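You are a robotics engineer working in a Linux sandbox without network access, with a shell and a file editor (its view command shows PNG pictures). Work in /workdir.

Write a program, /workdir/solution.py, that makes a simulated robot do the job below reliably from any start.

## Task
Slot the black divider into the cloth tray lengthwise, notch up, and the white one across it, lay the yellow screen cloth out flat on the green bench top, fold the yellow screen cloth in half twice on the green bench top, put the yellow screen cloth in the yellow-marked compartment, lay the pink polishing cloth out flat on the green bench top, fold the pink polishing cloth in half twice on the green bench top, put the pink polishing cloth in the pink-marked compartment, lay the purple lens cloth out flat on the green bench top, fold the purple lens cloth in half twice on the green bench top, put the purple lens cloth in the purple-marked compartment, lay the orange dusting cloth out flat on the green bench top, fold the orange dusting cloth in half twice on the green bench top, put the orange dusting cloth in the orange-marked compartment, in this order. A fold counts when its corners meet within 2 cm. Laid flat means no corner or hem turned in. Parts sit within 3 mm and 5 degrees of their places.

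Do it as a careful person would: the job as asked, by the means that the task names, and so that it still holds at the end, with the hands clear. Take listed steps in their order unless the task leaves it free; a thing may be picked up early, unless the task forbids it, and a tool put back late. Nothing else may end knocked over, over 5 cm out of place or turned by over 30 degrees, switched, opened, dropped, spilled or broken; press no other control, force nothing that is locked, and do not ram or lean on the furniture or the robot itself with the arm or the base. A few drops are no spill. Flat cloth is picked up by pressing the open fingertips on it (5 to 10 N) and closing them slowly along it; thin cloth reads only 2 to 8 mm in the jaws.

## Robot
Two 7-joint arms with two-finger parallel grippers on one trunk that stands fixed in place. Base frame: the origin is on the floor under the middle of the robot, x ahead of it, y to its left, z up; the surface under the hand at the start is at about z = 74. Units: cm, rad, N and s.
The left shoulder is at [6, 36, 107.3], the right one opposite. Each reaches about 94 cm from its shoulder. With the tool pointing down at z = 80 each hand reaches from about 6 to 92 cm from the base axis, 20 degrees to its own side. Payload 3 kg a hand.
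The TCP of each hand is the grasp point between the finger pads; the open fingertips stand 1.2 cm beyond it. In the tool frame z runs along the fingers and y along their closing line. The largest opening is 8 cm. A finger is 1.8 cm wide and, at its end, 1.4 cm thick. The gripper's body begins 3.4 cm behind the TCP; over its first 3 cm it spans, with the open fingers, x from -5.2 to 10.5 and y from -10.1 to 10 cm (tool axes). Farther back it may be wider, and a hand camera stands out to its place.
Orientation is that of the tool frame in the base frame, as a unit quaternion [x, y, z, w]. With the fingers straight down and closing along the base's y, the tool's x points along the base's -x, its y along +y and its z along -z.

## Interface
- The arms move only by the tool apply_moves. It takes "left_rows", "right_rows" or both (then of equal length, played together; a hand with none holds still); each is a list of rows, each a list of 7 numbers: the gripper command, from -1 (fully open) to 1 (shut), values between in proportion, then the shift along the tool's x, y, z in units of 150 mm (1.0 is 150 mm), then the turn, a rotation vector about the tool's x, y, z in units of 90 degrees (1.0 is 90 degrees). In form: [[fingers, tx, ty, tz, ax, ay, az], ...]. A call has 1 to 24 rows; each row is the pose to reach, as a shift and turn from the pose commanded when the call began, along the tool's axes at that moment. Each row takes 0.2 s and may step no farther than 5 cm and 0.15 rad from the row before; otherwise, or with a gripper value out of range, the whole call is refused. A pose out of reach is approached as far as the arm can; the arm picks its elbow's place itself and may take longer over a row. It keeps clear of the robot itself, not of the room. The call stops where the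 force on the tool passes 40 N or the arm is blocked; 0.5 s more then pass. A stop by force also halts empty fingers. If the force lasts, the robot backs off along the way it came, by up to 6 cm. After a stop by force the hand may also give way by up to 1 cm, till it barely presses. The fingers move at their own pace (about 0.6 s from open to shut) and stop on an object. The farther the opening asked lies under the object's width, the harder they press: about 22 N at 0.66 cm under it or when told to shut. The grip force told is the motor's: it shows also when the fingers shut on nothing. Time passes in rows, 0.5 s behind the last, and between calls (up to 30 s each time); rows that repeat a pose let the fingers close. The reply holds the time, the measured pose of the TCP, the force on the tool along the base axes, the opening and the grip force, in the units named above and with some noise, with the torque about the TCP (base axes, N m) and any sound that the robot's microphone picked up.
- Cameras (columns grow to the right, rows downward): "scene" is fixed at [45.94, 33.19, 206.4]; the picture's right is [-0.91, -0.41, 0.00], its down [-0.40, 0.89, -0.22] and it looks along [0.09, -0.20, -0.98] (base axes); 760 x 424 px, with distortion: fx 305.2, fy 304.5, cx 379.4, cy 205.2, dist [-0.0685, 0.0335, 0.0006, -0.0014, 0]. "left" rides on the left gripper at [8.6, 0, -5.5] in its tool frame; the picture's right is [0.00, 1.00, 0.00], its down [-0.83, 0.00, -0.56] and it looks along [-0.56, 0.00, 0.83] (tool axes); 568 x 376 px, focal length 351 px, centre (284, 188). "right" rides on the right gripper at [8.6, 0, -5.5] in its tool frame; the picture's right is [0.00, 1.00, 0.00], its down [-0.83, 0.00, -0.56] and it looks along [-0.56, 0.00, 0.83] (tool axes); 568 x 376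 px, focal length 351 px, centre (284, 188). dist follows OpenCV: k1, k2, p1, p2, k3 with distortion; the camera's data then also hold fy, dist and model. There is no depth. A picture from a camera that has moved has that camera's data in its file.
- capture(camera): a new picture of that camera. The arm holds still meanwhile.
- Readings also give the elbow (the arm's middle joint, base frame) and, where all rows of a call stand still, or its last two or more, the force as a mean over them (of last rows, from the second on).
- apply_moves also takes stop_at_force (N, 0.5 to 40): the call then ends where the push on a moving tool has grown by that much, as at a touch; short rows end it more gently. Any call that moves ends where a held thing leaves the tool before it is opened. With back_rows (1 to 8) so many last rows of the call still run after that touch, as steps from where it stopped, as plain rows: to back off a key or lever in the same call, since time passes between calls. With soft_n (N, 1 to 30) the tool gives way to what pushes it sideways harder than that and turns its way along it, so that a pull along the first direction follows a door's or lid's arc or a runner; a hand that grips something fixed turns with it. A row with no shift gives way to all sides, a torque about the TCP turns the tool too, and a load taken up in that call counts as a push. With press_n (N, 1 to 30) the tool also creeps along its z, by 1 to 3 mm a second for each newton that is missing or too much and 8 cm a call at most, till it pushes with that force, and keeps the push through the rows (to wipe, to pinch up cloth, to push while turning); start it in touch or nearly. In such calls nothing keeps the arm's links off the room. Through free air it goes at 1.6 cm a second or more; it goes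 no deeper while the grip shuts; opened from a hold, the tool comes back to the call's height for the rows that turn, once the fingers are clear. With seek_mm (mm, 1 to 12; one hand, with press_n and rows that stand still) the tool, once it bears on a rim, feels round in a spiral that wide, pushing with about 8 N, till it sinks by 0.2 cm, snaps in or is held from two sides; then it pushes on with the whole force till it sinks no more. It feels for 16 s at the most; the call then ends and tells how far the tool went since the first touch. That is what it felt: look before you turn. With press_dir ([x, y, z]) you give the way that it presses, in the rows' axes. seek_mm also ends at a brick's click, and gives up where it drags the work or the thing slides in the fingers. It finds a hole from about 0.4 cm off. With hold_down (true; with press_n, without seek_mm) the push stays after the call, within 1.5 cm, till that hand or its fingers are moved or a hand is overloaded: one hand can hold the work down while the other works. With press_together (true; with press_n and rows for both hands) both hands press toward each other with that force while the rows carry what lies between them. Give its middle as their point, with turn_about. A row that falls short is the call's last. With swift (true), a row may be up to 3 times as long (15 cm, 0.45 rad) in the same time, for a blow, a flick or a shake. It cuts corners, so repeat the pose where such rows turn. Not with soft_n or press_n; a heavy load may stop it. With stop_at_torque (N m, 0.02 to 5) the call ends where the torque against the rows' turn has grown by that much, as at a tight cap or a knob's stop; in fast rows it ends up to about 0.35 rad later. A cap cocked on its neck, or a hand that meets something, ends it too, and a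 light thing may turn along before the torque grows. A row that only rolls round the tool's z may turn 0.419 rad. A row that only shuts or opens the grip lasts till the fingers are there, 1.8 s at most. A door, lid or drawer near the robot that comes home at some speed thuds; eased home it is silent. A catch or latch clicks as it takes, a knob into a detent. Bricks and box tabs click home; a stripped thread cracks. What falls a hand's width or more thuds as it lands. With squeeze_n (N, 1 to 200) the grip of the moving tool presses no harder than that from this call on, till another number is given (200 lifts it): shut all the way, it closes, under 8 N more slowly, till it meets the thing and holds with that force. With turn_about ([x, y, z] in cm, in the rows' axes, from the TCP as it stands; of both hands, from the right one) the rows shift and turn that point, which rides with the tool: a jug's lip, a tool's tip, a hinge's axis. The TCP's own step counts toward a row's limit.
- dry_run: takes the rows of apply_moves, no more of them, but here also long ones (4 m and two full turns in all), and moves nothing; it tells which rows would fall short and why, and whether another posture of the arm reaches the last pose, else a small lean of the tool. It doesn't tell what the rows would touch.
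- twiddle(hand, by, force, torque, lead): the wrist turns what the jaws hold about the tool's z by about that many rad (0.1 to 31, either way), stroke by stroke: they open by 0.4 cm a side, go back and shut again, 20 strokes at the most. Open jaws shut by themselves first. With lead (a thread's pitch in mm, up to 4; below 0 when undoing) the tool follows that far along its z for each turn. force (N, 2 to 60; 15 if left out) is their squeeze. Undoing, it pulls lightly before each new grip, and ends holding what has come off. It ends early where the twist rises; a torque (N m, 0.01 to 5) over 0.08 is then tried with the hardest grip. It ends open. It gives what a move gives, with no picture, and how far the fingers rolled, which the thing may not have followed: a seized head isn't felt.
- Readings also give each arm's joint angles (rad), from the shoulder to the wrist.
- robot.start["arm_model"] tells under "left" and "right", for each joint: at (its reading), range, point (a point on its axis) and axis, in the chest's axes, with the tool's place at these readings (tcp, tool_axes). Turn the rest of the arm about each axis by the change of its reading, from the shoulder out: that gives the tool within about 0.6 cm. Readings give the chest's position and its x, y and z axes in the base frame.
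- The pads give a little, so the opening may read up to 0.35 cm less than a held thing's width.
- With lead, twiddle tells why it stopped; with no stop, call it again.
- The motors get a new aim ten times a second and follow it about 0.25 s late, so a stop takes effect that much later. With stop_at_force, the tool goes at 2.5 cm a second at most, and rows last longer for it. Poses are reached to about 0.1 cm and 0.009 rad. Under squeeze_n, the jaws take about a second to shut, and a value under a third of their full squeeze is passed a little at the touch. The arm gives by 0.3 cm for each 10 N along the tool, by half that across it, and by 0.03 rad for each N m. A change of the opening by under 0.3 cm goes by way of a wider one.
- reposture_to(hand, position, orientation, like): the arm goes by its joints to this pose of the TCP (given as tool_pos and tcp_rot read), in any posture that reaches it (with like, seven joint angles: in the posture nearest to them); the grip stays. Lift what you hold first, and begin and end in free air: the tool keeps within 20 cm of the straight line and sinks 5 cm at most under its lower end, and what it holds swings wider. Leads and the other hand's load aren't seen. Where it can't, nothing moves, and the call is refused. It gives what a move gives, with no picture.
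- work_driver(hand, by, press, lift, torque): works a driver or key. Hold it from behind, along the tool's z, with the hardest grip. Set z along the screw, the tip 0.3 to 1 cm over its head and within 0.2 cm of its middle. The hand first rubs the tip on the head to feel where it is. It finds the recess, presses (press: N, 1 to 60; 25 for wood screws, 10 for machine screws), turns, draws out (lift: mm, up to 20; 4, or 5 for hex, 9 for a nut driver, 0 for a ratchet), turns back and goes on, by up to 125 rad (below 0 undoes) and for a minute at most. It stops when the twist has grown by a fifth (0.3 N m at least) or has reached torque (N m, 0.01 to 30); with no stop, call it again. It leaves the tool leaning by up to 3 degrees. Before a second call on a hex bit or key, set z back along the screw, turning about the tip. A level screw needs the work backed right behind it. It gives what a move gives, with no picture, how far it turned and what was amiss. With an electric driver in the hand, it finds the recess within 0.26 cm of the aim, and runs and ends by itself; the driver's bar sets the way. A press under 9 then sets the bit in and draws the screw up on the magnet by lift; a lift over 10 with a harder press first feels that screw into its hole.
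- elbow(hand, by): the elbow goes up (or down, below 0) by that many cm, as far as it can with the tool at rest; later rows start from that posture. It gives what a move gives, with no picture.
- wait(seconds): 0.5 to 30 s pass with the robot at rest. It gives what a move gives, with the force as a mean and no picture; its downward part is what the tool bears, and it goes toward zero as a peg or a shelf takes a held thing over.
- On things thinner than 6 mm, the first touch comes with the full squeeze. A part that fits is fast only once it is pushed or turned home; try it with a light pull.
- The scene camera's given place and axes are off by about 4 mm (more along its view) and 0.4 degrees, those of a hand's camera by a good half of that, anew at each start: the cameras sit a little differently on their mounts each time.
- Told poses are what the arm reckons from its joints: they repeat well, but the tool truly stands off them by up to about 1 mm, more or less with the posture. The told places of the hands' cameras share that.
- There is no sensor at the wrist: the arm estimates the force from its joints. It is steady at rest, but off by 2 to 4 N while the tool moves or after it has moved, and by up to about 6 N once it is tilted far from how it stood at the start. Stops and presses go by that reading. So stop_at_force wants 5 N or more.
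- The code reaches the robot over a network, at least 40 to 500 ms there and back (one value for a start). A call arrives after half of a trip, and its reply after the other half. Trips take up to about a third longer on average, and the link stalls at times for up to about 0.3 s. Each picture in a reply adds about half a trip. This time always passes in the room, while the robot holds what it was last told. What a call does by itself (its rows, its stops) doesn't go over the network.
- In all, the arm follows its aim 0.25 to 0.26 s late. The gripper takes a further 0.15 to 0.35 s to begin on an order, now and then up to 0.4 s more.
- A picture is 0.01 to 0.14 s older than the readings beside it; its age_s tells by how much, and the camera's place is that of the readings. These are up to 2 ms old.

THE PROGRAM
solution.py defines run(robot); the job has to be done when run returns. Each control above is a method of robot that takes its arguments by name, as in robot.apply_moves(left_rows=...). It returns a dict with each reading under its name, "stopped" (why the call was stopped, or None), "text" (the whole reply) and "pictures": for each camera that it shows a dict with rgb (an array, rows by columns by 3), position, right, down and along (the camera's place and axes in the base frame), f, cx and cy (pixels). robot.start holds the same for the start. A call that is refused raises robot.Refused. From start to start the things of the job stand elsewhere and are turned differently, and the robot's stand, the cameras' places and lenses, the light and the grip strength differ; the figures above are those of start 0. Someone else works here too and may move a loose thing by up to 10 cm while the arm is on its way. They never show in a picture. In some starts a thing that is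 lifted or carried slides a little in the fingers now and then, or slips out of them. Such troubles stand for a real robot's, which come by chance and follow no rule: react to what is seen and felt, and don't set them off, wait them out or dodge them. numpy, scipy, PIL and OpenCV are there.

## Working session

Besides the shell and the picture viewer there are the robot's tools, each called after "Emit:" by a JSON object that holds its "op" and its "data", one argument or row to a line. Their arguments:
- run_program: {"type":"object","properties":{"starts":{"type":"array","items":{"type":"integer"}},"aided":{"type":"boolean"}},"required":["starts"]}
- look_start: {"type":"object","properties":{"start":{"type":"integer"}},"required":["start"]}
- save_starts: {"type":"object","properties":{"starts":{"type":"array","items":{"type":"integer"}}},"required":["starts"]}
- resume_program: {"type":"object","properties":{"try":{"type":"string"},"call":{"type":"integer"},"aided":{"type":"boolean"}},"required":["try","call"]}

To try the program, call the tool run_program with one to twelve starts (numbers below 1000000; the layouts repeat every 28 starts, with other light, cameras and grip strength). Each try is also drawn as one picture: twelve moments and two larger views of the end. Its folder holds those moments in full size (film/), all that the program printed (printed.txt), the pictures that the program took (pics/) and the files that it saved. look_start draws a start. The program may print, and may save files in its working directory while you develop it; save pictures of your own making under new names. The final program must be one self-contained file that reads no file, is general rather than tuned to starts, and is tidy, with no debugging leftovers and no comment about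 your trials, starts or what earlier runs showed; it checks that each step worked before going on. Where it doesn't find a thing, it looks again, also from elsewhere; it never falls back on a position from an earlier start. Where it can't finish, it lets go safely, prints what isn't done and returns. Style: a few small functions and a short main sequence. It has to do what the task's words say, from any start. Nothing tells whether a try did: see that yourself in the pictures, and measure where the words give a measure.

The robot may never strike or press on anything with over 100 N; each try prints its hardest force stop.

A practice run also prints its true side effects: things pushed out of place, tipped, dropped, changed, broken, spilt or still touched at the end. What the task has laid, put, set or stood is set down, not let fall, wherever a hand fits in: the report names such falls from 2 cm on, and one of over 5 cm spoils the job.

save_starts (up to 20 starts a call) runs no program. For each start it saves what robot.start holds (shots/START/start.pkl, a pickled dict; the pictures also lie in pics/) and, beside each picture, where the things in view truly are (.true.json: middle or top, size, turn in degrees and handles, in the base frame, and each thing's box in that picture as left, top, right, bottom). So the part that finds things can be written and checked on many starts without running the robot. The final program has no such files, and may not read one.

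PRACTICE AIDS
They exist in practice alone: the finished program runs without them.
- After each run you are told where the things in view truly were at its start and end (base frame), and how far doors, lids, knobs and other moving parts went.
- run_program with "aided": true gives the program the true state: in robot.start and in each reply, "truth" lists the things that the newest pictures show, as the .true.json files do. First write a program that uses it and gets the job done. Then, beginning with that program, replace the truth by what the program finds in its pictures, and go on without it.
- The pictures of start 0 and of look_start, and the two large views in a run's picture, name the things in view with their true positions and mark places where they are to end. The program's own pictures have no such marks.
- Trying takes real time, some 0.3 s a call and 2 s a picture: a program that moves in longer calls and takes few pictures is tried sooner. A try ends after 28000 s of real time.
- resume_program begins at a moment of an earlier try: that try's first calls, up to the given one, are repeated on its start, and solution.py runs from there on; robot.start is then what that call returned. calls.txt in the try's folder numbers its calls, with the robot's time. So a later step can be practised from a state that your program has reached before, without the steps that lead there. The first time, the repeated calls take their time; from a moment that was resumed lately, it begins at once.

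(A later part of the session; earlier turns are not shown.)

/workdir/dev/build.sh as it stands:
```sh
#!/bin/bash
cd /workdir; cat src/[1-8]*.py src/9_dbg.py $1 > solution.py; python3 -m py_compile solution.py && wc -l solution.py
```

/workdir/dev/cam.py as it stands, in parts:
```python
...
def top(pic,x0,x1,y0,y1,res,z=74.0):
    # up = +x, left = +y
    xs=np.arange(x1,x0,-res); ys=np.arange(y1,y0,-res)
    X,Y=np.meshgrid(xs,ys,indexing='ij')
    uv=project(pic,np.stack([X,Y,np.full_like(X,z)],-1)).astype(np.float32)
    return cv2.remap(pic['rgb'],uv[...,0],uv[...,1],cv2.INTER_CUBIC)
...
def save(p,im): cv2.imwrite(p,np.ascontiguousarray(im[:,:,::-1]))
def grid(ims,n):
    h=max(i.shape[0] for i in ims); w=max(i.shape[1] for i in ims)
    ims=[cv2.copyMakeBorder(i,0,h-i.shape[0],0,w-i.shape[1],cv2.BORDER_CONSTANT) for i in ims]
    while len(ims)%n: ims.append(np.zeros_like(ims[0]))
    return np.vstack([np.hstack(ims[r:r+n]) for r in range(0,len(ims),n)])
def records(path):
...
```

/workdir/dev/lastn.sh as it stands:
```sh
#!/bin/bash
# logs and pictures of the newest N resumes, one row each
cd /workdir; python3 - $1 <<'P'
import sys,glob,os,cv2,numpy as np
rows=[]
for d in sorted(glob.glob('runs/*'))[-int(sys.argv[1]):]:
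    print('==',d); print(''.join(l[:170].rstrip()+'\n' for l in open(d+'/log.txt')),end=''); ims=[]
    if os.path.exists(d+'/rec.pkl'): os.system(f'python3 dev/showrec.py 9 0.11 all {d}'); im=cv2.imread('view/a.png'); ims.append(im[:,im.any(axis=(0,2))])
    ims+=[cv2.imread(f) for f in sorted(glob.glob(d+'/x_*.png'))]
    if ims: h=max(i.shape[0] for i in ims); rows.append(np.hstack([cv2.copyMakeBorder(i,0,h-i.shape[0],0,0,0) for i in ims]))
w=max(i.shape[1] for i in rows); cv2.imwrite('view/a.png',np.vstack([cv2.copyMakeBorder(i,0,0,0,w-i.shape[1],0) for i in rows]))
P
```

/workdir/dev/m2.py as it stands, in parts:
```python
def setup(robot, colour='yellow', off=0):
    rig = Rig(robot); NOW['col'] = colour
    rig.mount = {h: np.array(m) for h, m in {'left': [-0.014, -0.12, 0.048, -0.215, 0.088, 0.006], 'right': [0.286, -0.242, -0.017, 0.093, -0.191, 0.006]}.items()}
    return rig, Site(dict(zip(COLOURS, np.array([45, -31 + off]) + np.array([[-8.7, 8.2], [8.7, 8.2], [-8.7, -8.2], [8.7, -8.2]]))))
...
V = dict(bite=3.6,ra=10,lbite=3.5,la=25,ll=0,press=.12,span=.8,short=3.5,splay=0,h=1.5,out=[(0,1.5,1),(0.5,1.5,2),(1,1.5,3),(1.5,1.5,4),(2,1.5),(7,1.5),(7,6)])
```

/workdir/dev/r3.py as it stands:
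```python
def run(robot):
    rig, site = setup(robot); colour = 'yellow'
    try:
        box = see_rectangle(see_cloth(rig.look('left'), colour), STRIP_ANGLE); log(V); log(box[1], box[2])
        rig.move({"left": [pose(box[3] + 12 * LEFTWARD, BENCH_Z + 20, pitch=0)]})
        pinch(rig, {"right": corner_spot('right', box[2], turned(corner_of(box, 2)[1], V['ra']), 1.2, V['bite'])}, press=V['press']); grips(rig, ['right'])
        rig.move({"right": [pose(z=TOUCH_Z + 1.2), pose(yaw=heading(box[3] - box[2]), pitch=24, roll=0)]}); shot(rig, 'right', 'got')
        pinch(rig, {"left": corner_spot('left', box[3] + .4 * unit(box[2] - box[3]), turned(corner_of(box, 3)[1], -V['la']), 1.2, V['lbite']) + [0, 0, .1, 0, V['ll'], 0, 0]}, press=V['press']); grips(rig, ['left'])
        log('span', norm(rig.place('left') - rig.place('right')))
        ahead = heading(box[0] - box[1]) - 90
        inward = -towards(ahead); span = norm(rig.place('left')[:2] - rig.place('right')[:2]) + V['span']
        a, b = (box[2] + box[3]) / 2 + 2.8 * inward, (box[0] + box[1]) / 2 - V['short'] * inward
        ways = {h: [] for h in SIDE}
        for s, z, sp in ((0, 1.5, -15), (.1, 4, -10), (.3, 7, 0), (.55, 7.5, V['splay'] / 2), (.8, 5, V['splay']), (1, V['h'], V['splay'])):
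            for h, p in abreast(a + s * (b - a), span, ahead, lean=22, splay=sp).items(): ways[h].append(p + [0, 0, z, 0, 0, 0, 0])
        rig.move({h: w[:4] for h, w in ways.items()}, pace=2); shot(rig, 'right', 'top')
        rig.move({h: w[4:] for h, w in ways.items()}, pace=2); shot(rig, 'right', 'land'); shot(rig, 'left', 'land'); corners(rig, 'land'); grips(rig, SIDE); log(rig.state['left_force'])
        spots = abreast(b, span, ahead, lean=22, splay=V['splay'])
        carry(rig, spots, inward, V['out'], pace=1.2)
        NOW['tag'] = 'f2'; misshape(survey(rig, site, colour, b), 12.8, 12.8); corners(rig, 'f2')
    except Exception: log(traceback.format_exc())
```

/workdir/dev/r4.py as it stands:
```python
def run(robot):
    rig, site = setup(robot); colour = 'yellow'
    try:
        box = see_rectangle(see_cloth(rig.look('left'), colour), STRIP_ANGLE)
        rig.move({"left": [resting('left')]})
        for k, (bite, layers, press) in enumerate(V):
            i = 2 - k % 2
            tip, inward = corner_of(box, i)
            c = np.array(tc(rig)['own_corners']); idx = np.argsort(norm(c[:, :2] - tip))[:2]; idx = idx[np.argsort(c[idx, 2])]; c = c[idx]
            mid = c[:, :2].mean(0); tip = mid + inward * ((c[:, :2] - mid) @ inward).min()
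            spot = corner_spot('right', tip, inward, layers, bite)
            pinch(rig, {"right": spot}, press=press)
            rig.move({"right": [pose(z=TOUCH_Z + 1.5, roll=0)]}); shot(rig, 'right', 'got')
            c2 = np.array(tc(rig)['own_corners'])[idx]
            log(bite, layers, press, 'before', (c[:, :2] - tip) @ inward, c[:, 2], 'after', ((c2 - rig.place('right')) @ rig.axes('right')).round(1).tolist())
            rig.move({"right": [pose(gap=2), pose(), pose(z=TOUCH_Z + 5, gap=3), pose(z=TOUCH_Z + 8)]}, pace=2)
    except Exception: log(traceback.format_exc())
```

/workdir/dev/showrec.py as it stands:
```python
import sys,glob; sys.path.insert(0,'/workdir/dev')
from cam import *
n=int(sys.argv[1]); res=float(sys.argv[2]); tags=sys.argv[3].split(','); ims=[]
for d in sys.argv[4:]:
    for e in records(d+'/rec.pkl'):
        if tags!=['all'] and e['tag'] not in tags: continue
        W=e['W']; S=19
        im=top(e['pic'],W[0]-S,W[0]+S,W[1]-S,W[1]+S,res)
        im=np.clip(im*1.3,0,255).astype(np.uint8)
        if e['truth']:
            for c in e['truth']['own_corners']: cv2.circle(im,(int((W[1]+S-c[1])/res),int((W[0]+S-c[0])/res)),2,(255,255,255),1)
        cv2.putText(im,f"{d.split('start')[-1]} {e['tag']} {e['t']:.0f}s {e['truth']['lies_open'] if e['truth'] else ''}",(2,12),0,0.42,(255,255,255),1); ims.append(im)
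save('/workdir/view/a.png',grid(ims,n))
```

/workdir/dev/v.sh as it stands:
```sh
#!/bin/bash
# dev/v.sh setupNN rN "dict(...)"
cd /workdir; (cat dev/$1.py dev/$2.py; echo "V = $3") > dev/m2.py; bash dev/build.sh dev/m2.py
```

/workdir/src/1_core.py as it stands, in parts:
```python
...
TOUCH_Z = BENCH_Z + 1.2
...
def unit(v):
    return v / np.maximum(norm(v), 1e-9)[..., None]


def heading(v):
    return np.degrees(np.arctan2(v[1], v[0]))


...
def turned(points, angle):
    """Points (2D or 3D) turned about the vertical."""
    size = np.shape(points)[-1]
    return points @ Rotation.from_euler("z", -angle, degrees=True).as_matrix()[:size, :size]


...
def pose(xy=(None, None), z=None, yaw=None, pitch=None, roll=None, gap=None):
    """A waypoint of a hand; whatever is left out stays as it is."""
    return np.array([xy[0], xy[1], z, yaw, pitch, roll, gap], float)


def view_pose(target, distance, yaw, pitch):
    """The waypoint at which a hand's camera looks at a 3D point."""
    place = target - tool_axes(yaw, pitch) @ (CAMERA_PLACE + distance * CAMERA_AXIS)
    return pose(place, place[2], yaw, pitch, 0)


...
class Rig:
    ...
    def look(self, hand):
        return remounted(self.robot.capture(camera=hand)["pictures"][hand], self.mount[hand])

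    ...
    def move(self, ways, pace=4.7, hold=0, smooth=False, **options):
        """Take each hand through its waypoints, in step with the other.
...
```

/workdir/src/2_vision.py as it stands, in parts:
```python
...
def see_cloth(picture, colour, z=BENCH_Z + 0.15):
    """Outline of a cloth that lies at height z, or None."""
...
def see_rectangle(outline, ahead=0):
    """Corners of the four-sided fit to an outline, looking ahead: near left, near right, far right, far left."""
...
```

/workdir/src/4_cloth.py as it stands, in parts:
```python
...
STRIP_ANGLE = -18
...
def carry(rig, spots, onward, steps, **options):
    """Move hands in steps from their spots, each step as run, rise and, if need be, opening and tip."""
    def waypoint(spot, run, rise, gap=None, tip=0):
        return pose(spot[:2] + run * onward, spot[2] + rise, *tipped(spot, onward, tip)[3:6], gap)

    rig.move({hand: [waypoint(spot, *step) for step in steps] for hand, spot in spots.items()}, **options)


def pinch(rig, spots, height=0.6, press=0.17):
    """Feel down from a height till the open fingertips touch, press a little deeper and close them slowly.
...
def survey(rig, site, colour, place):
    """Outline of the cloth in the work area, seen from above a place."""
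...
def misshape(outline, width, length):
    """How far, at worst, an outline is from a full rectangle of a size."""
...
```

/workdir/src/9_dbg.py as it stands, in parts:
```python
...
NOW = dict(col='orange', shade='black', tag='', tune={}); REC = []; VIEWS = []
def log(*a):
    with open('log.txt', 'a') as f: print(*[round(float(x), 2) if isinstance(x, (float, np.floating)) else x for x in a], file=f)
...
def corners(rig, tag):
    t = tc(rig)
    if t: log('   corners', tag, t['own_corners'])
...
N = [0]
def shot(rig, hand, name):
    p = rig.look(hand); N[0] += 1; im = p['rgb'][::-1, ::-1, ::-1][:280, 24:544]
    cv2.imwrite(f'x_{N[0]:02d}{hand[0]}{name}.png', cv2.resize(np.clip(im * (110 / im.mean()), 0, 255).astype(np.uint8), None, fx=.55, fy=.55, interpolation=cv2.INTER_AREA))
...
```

Emit:
{"op": "resume_program", "data": {
  "try": "046_start32",
  "call": 134,
  "aided": true
}}

```text
start 32: the program ran to its end; ended at 382 s after 20 calls; force stops 0; side effects: none; picture: runs/053_start32/film.png
truly, at the start (base frame, cm): black divider middle [68.6, 5.7, 76.5], turned -80.0 degrees; white divider middle [73.8, 6.6, 76.5], turned -80.0 degrees; yellow screen cloth middle [35.2, 27.4, 75.7], its own corners [[38.9, 26.5, 74.1], [34.3, 35.1, 74.1], [31.3, 21.8, 74.6], [36.6, 16.1, 74.2]], 22% lying open; green bench top top [63.0, 2.5, 74.0], turned 90.0 degrees; yellow-marked compartment top [36.3, -22.8, 74.4], turned -90.0 degrees; pink polishing cloth middle [37.8, 51.6, 75.8], its own corners [[39.9, 44.9, 74.1], [32.3, 53.0, 74.1], [33.4, 63.5, 74.1], [42.4, 48.2, 74.2]], 38% lying open; pink-marked compartment top [53.7, -22.8, 74.4], turned -90.0 degrees; purple lens cloth middle [59.2, 52.7, 75.5], its own corners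 [[61.9, 57.5, 74.1], [56.0, 63.1, 74.1], [49.4, 58.6, 75.8], [58.7, 49.1, 74.1]], 38% lying open; purple-marked compartment top [36.3, -39.2, 74.4], turned -90.0 degrees; orange dusting cloth middle [64.5, 19.1, 77.4], its own corners [[62.5, 12.9, 74.9], [57.1, 19.4, 74.1], [61.9, 18.4, 78.7], [74.6, 16.9, 77.0]], 23% lying open; orange-marked compartment top [53.7, -39.2, 74.4], turned -90.0 degrees; divider stand middle [71.2, 6.1, 75.0], turned -80.0 degrees; cloth tray middle [45.0, -31.0, 76.0], turned -90.0 degrees
truly, at the end (base frame, cm): black divider middle [68.6, 5.7, 76.5], turned -80.0 degrees; white divider middle [73.8, 6.6, 76.5], turned -80.0 degrees; yellow screen cloth middle [42.5, 7.9, 74.5], its own corners [[34.8, 4.3, 75.3], [48.6, 6.9, 75.9], [34.1, 5.1, 74.1], [34.6, 4.3, 74.3]], 28% lying open; green bench top top [63.0, 2.5, 74.0], turned 90.0 degrees; yellow-marked compartment top [36.3, -22.8, 74.4], turned -90.0 degrees; pink polishing cloth middle [37.8, 51.6, 75.8], its own corners [[39.9, 44.9, 74.1], [32.3, 53.0, 74.1], [33.4, 63.5, 74.1], [42.4, 48.2, 74.2]], 38% lying open; pink-marked compartment top [53.7, -22.8, 74.4], turned -90.0 degrees; purple lens cloth middle [59.2, 52.7, 75.5], its own corners [[61.9, 57.5, 74.1], [56.0, 63.1, 74.1], [49.4, 58.6, 75.8], [58.7, 49.1, 74.1]], 38% lying open; orange dusting cloth middle [84.3, 33.4, 76.1], its own corners [[79.6, 31.6, 74.1], [77.7, 32.6, 74.1], [78.4, 37.2, 74.2], [85.6, 31.7, 74.1]], 25% lying open; orange-marked compartment top [53.7, -39.2, 74.4], turned -90.0 degrees; cloth tray middle [45.0, -31.0, 76.0], turned -90.0 degrees
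```

```bash
cd /workdir; bash dev/lastn.sh 2
```

```text
== runs/052_start32
{'bite': 4.2, 'ra': 0, 'lbite': 3.5, 'la': 25, 'll': 0, 'press': 0.12, 'span': 0.8, 'short': 3.5, 'splay': 10, 'h': 1.2, 'out': [(0, 1.2, 1), (0, 1.2, 3), (0, 1.2, 7), (0
[33.89  4.41] [58.52 -3.27]
   pinch 352.0 0 [75.34] [(5.1, 0.26)]
   grips 0.26 [-0.9  0.  -0.3]
   pinch 363.4 0 [75.41] [(7.6, 0.31)]
   grips 0.31 [-7.1 -2.7 -0.9]
span 8.15
   corners land [[37.9, 5.5, 77.0], [37.9, 5.0, 75.1], [34.6, 4.3, 74.2], [35.2, 4.3, 74.4]]
   grips 0.34 [-7.8  1.4  2.6] 0.26 [-0.8  0.  -0.3]
[-2.1, -3.4, 1.8]
   elbow 379.0 1.6 left [0.101, -0.209, 0.684] [0.574, -0.164, 0.243] 0.08 None
   elbow 380.6 4.5 right [-1.862, 0.649, 2.046] [0.229, -0.328, 0.012] 0.04 None
 survey yellow f2 t 385.1 area 157 (0.26, 76.8) [0.8 2.  2.7 2.9 3.3 4.4]
  shape [11.75 14.28 12.92 11.41] blunt 1.05 ragged 0.85
   corners f2 [[33.4, 5.8, 74.5], [37.6, 4.8, 75.5], [34.6, 4.3, 74.1], [35.2, 3.8, 74.3]]
== runs/053_start32
{'bite': 3.6, 'ra': 10, 'lbite': 3.5, 'la': 25, 'll': 0, 'press': 0.12, 'span': 0.8, 'short': 3.5, 'splay': 0, 'h': 1.5, 'out': [(0, 1.5, 1), (0.5, 1.5, 2), (1, 1.5, 3),
[33.89  4.41] [58.52 -3.27]
   pinch 351.8 0 [75.36] [(5.2, 0.21)]
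   grips 0.21 [-0.3 -0.   1.3]
   pinch 362.9 0 [75.43] [(6.9, 0.23)]
   grips 0.23 [-7.7 -2.6  0.7]
span 9.06
   corners land [[37.9, 5.2, 75.7], [49.1, 5.4, 76.1], [34.1, 5.1, 74.1], [34.6, 4.3, 74.9]]
   grips 0.23 [-8.   0.1  4.4] 0.21 [-0.4  0.   1.3]
[-2.3, 0.8, -0.1]
   elbow 375.3 2.2 left [-0.328, -0.365, 1.054] [0.581, -0.168, 0.239] 0.01 None
   elbow 377.5 4.4 right [-1.77, 0.749, 1.967] [0.229, -0.325, 0.019] 0.08 None
 survey yellow f2 t 381.9 area 161 (0.28, 76.3) [ 1.   1.   1.6 14.1 14.3 14.7]
  shape [13.31 13.74 11.99 12.06] blunt 0.84 ragged 0.71
   corners f2 [[34.8, 4.3, 75.3], [48.6, 6.9, 75.9], [34.1, 5.1, 74.1], [34.6, 4.3, 74.3]]
```

View /workdir/view/a.png

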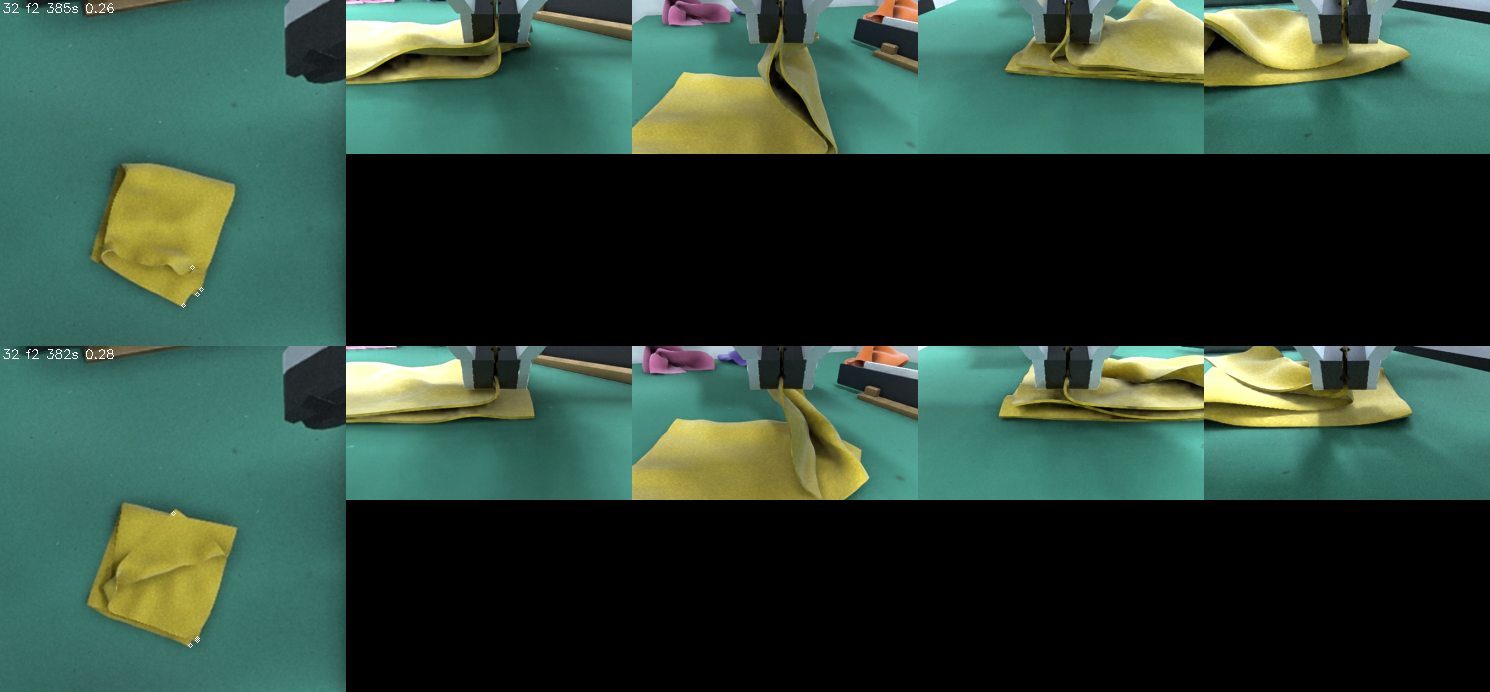

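```bash
cd /workdir && python3 - <<'E'
f='/workdir/dev/r3.py'; s=open(f).read()
s=s.replace("-V['la']), 1.2, V['lbite'])","-V['la']), V['lt'], V['lbite'])").replace("log(V); log(box[1], box[2])","corners(rig, 'start')")
s=s.replace("log('span',","corners(rig, 'held'); log('span',").replace("(.3, 7, 0), (.55, 7.5,","(.3, 6.5, 0), (.55, 7,")
open(f,'w').write(s)
E
bash dev/v.sh setup32 r3 "dict(bite=4.6,ra=0,lbite=2.6,lt=1.6,la=35,ll=8,press=.12,span=0,short=4,splay=15,h=2.5,out=[(0,2.5,1),(0,2.5,3),(0,2.5,7),(0,2.5),(0,3),(0,6)])"
```

```text
1145 solution.py
```

Emit:
{"op": "resume_program", "data": {
  "try": "046_start32",
  "call": 134,
  "aided": true
}}

```text
start 32: the program ran to its end; ended at 379 s after 19 calls; force stops 0; side effects: none; picture: runs/054_start32/film.png
truly, at the start (base frame, cm): black divider middle [68.6, 5.7, 76.5], turned -80.0 degrees; white divider middle [73.8, 6.6, 76.5], turned -80.0 degrees; yellow screen cloth middle [35.2, 27.4, 75.7], its own corners [[38.9, 26.5, 74.1], [34.3, 35.1, 74.1], [31.3, 21.8, 74.6], [36.6, 16.1, 74.2]], 22% lying open; green bench top top [63.0, 2.5, 74.0], turned 90.0 degrees; yellow-marked compartment top [36.3, -22.8, 74.4], turned -90.0 degrees; pink polishing cloth middle [37.8, 51.6, 75.8], its own corners [[39.9, 44.9, 74.1], [32.3, 53.0, 74.1], [33.4, 63.5, 74.1], [42.4, 48.2, 74.2]], 38% lying open; pink-marked compartment top [53.7, -22.8, 74.4], turned -90.0 degrees; purple lens cloth middle [59.2, 52.7, 75.5], its own corners [[61.9, 57.5, 74.1], [56.0, 63.1, 74.1], [49.4, 58.6, 75.8], [58.7, 49.1, 74.1]], 38% lying open; purple-marked compartment top [36.3, -39.2, 74.4], turned -90.0 degrees; orange dusting cloth middle [64.5, 19.1, 77.4], its own corners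 [[62.5, 12.9, 74.9], [57.1, 19.4, 74.1], [61.9, 18.4, 78.7], [74.6, 16.9, 77.0]], 23% lying open; orange-marked compartment top [53.7, -39.2, 74.4], turned -90.0 degrees; divider stand middle [71.2, 6.1, 75.0], turned -80.0 degrees; cloth tray middle [45.0, -31.0, 76.0], turned -90.0 degrees
truly, at the end (base frame, cm): black divider middle [68.6, 5.8, 76.5], turned -80.0 degrees; white divider middle [73.7, 6.6, 76.5], turned -80.0 degrees; yellow screen cloth middle [41.9, 7.6, 74.6], its own corners [[33.5, 4.4, 74.6], [37.7, 4.8, 75.5], [34.5, 4.4, 74.1], [35.3, 3.6, 74.2]], 27% lying open; green bench top top [63.0, 2.5, 74.0], turned 90.0 degrees; yellow-marked compartment top [36.3, -22.8, 74.4], turned -90.0 degrees; pink polishing cloth middle [37.8, 51.6, 75.8], its own corners [[39.9, 44.9, 74.1], [32.3, 53.0, 74.1], [33.4, 63.5, 74.1], [42.4, 48.2, 74.2]], 38% lying open; pink-marked compartment top [53.7, -22.8, 74.4], turned -90.0 degrees; purple lens cloth middle [59.2, 52.7, 75.5], its own corners [[61.9, 57.5, 74.1], [56.0, 63.1, 74.1], [49.4, 58.6, 75.8], [58.7, 49.1, 74.1]], 38% lying open; orange dusting cloth middle [84.3, 33.4, 76.1], its own corners [[79.6, 31.6, 74.1], [77.7, 32.6, 74.1], [78.4, 37.2, 74.2], [85.6, 31.7, 74.1]], 25% lying open; orange-marked compartment top [53.7, -39.2, 74.4], turned -90.0 degrees; cloth tray middle [45.0, -31.0, 76.0], turned -90.0 degrees
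```

```bash
cd /workdir; bash dev/lastn.sh 1
```

```text
== runs/054_start32
   corners start [[58.4, -3.2, 74.4], [58.0, -3.0, 74.1], [34.1, 5.1, 74.1], [34.4, 4.4, 74.9]]
   pinch 352.2 0 [75.34] [(3.2, 0.26)]
   grips 0.26 [ 0.1 -0.   0.6]
   pinch 363.4 0 [75.51] [(7.3, 0.21)]
   grips 0.21 [-8.1 -2.2  1.4]
   corners held [[56.4, 0.8, 75.7], [56.5, 0.8, 74.9], [34.5, 4.4, 74.1], [35.4, 3.5, 74.8]]
span 8.64
   corners land [[38.4, 4.8, 77.2], [38.5, 4.9, 76.4], [34.5, 4.4, 74.1], [35.3, 3.6, 74.8]]
   grips 0.21 [-7.1  2.3  4.3] 0.26 [ 0.2 -0.   0.5]
[-2.1, 0.4, -0.2]
   elbow 374.9 4.4 right [-1.869, 0.637, 2.058] [0.232, -0.33, 0.007] 0.01 None
 survey yellow f2 t 379.3 area 161 (0.27, 76.5) [1.1 1.1 2.  3.  3.5 4.3]
  shape [13.37 13.77 12.64 11.36] blunt 0.79 ragged 0.60
   corners f2 [[33.5, 4.4, 74.6], [37.7, 4.8, 75.5], [34.5, 4.4, 74.1], [35.3, 3.6, 74.2]]
```

View /workdir/view/a.png

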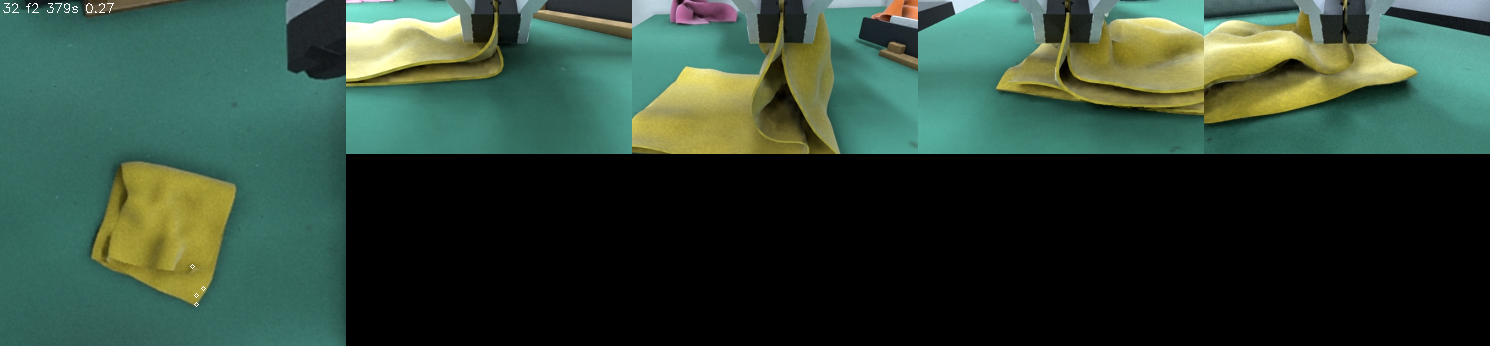

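```bash
cd /workdir && cat > dev/zoom.py <<'E'
import sys; sys.path.insert(0,'/workdir/dev')
from cam import *
ims=[]
for d in sys.argv[3:]:
    for e in records(d+'/rec.pkl'):
        if e['tag'] not in sys.argv[1].split(','): continue
        t=e['truth']; W=t['centre'] if t else e['W']; S=11; res=0.05
        im=top(e['pic'],W[0]-S,W[0]+S,W[1]-S,W[1]+S,res).astype(np.float32)
        im=np.clip(1.3*(im+1.5*(im-cv2.GaussianBlur(im,(0,0),12))),0,255).astype(np.uint8)
        if t:
            for c in t['own_corners']: cv2.circle(im,(int((W[1]+S-c[1])/res),int((W[0]+S-c[0])/res)),3,(255,255,255),1)
        cv2.putText(im,d[5:],(2,12),0,0.42,(255,255,255),1); ims.append(im)
save('/workdir/view/a.png',grid(ims,int(sys.argv[2])))
E
python3 dev/zoom.py f2 4 runs/052* runs/054* runs/029* runs/045*; grep -h "corners\|survey" runs/029*/log.txt | tail -4; sed -n 1,40p dev/cam.py
```

```text
   corners over [[37.0, 5.4, 74.7], [37.5, 5.3, 74.5], [39.5, 8.7, 74.9], [39.3, 8.9, 75.3]]
   corners open [[37.0, 5.3, 74.6], [37.4, 5.3, 74.4], [39.1, 7.7, 76.1], [38.2, 6.5, 76.0]]
   corners swept [[36.9, 5.2, 74.3], [37.4, 5.3, 74.1], [36.3, 3.7, 75.9], [36.0, 3.6, 74.9]]
 survey yellow  t 535.1 area 169 (0.28, 75.9) [0.5 1.  1.9 2.3 2.3 2.6]
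import numpy as np, cv2, json, pickle
def project(pic, P):
    P=np.asarray(P,float); d=P-np.array(pic['position'])
    x=d@np.array(pic['right']); y=d@np.array(pic['down']); z=d@np.array(pic['along'])
    z=np.maximum(z,1e-3); x=x/z; y=y/z
    if pic.get('dist') is not None:
        k1,k2,p1,p2,k3=pic['dist']; r2=x*x+y*y; k=1+k1*r2+k2*r2**2+k3*r2**3
        x,y=x*k+2*p1*x*y+p2*(r2+2*x*x), y*k+p1*(r2+2*y*y)+2*p2*x*y
    return np.stack([pic['f']*x+pic['cx'], pic.get('fy',pic['f'])*y+pic['cy']],-1)
def top(pic,x0,x1,y0,y1,res,z=74.0):
    # up = +x, left = +y
    xs=np.arange(x1,x0,-res); ys=np.arange(y1,y0,-res)
    X,Y=np.meshgrid(xs,ys,indexing='ij')
    uv=project(pic,np.stack([X,Y,np.full_like(X,z)],-1)).astype(np.float32)
    return cv2.remap(pic['rgb'],uv[...,0],uv[...,1],cv2.INTER_CUBIC)
def load(p):
    d=json.load(open(p.replace('.png','.json'))); d['rgb']=cv2.imread(p)[:,:,::-1].copy(); return d
def save(p,im): cv2.imwrite(p,np.ascontiguousarray(im[:,:,::-1]))
def grid(ims,n):
    h=max(i.shape[0] for i in ims); w=max(i.shape[1] for i in ims)
    ims=[cv2.copyMakeBorder(i,0,h-i.shape[0],0,w-i.shape[1],cv2.BORDER_CONSTANT) for i in ims]
    while len(ims)%n: ims.append(np.zeros_like(ims[0]))
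    return np.vstack([np.hstack(ims[r:r+n]) for r in range(0,len(ims),n)])
def records(path):
    import os
    if not os.path.exists(path): return
    with open(path,'rb') as f:
        while True:
            try: e=pickle.load(f)
            except EOFError: return
            e['pic']['rgb']=cv2.imdecode(e['pic']['rgb'],1); yield e
```

View /workdir/view/a.png

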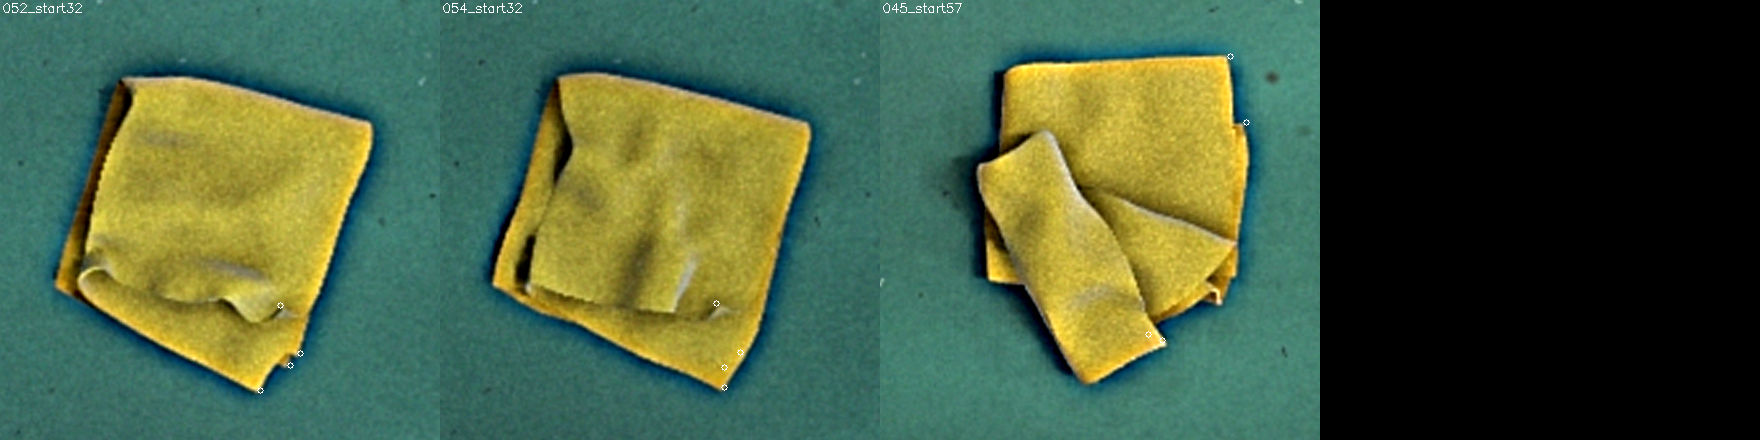

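```bash
cd /workdir
cat > dev/r5.py <<'E'
def wide(rig, hand, name):
    p = rig.look(hand); N[0] += 1; im = p['rgb'][::-1, ::-1, ::-1][40:, 84:484]
    cv2.imwrite(f'x_{N[0]:02d}{hand[0]}{name}.png', cv2.resize(np.clip(im * (110 / im.mean()), 0, 255).astype(np.uint8), None, fx=.8, fy=.8, interpolation=cv2.INTER_AREA))
def run(robot):
    rig, site = setup(robot); colour = 'yellow'
    try:
        box = see_rectangle(see_cloth(rig.look('left'), colour), STRIP_ANGLE)
        O = (box[0] + box[3]) / 2; along = unit(box[3] - box[0]); inward = turned(along, -90)
        rig.move({'right': [view_pose(np.append(O + 4 * inward, 79), 30, 40, 35)]})
        spot = pose(O + V['inset'] * inward, TOUCH_Z, heading(inward), 0, 0, V['gap'])
        pinch(rig, {'left': spot}, height=0.9); shot(rig, 'left', 'got'); wide(rig, 'right', 'got')
        spots = {'left': pose(O + 4 * inward, TOUCH_Z, heading(inward), V['pitch'], 0)}
        rig.move({'left': [pose(O + 2 * inward, TOUCH_Z + 7, pitch=V['pitch'] / 2)]}, pace=2); wide(rig, 'right', 'half')
        carry(rig, spots, along, [(0, 17), (6, 17)], pace=2, hold=4); corners(rig, 'hang')
        rig.move({'right': [view_pose(np.append(O + 4 * inward + 4 * along, 82), 34, 40, 45)]}); wide(rig, 'right', 'hang')
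        carry(rig, spots, -along, [(-6, 14), (-3, 11), (3, 6.5), (8, 2.5), (10, 1)], pace=2); corners(rig, 'laid')
        carry(rig, spots, -along, [(10, 1, 2), (10, 1, 4), (10, 1), (10, 1), (11.5, 2.5), (13, 5)])
        NOW['tag'] = 'f2'; misshape(survey(rig, site, colour, O + 4 * inward), 12.8, 12.8); corners(rig, 'f2')
    except Exception: log(traceback.format_exc())
E
bash dev/v.sh setup32 r5 "dict(inset=.5,gap=7.7,pitch=-25)"
```

```text
1143 solution.py
```

Emit:
{"op": "resume_program", "data": {
  "try": "046_start32",
  "call": 134,
  "aided": true
}}

```text
start 32: the program ran to its end; ended at 378 s after 17 calls; force stops 0; side effects: none; picture: runs/055_start32/film.png
truly, at the start (base frame, cm): black divider middle [68.6, 5.7, 76.5], turned -80.0 degrees; white divider middle [73.8, 6.6, 76.5], turned -80.0 degrees; yellow screen cloth middle [35.2, 27.4, 75.7], its own corners [[38.9, 26.5, 74.1], [34.3, 35.1, 74.1], [31.3, 21.8, 74.6], [36.6, 16.1, 74.2]], 22% lying open; green bench top top [63.0, 2.5, 74.0], turned 90.0 degrees; yellow-marked compartment top [36.3, -22.8, 74.4], turned -90.0 degrees; pink polishing cloth middle [37.8, 51.6, 75.8], its own corners [[39.9, 44.9, 74.1], [32.3, 53.0, 74.1], [33.4, 63.5, 74.1], [42.4, 48.2, 74.2]], 38% lying open; pink-marked compartment top [53.7, -22.8, 74.4], turned -90.0 degrees; purple lens cloth middle [59.2, 52.7, 75.5], its own corners [[61.9, 57.5, 74.1], [56.0, 63.1, 74.1], [49.4, 58.6, 75.8], [58.7, 49.1, 74.1]], 38% lying open; purple-marked compartment top [36.3, -39.2, 74.4], turned -90.0 degrees; orange dusting cloth middle [64.5, 19.1, 77.4], its own corners [[62.5, 12.9, 74.9], [57.1, 19.4, 74.1], [61.9, 18.4, 78.7], [74.6, 16.9, 77.0]], 23% lying open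; orange-marked compartment top [53.7, -39.2, 74.4], turned -90.0 degrees; divider stand middle [71.2, 6.1, 75.0], turned -80.0 degrees; cloth tray middle [45.0, -31.0, 76.0], turned -90.0 degrees
truly, at the end (base frame, cm): black divider middle [68.6, 5.7, 76.5], turned -80.0 degrees; white divider middle [73.8, 6.6, 76.5], turned -80.0 degrees; yellow screen cloth middle [45.4, 8.3, 75.2], its own corners [[50.3, 2.5, 74.5], [51.6, 3.8, 74.9], [53.4, 7.5, 75.2], [51.7, 9.5, 74.9]], 28% lying open; green bench top top [63.0, 2.5, 74.0], turned 90.0 degrees; yellow-marked compartment top [36.3, -22.8, 74.4], turned -90.0 degrees; pink polishing cloth middle [37.8, 51.6, 75.8], its own corners [[39.9, 44.9, 74.1], [32.3, 53.0, 74.1], [33.4, 63.5, 74.1], [42.4, 48.2, 74.2]], 38% lying open; pink-marked compartment top [53.7, -22.8, 74.4], turned -90.0 degrees; purple lens cloth middle [59.2, 52.7, 75.5], its own corners [[61.9, 57.5, 74.1], [56.0, 63.1, 74.1], [49.4, 58.6, 75.8], [58.7, 49.1, 74.1]], 38% lying open; orange dusting cloth middle [84.3, 33.4, 76.1], its own corners [[79.6, 31.6, 74.1], [77.7, 32.6, 74.1], [78.4, 37.2, 74.2], [85.6, 31.7, 74.1]], 25% lying open; orange-marked compartment top [53.7, -39.2, 74.4], turned -90.0 degrees; cloth tray middle [45.0, -31.0, 76.0], turned -90.0 degrees; divider stand middle [71.2, 6.1, 75.0], turned -80.0 degrees
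```

```bash
cd /workdir; bash dev/lastn.sh 1
```

```text
== runs/055_start32
   pinch 362.0 0 [75.48] [(8.5, 0.83)]
   corners hang [[53.7, 2.1, 77.6], [54.7, 2.8, 76.1], [54.3, 6.9, 74.1], [53.9, 5.7, 75.7]]
   corners laid [[50.3, 2.8, 75.2], [51.7, 4.0, 75.5], [53.3, 7.8, 75.4], [51.5, 9.3, 75.1]]
   elbow 376.3 2.1 right [-0.901, -0.773, 1.178] [-0.127, -0.354, 0.386] 0.03 None
 survey yellow f2 t 378.4 area 166 (0.28, 77.1) [1.9 2.6 4.1 5.7 5.9 7.1]
  shape [13.12 12.84 12.77 13.41] blunt 1.61 ragged 1.10
   corners f2 [[50.3, 2.5, 74.5], [51.6, 3.8, 74.9], [53.4, 7.5, 75.2], [51.7, 9.5, 74.9]]
```

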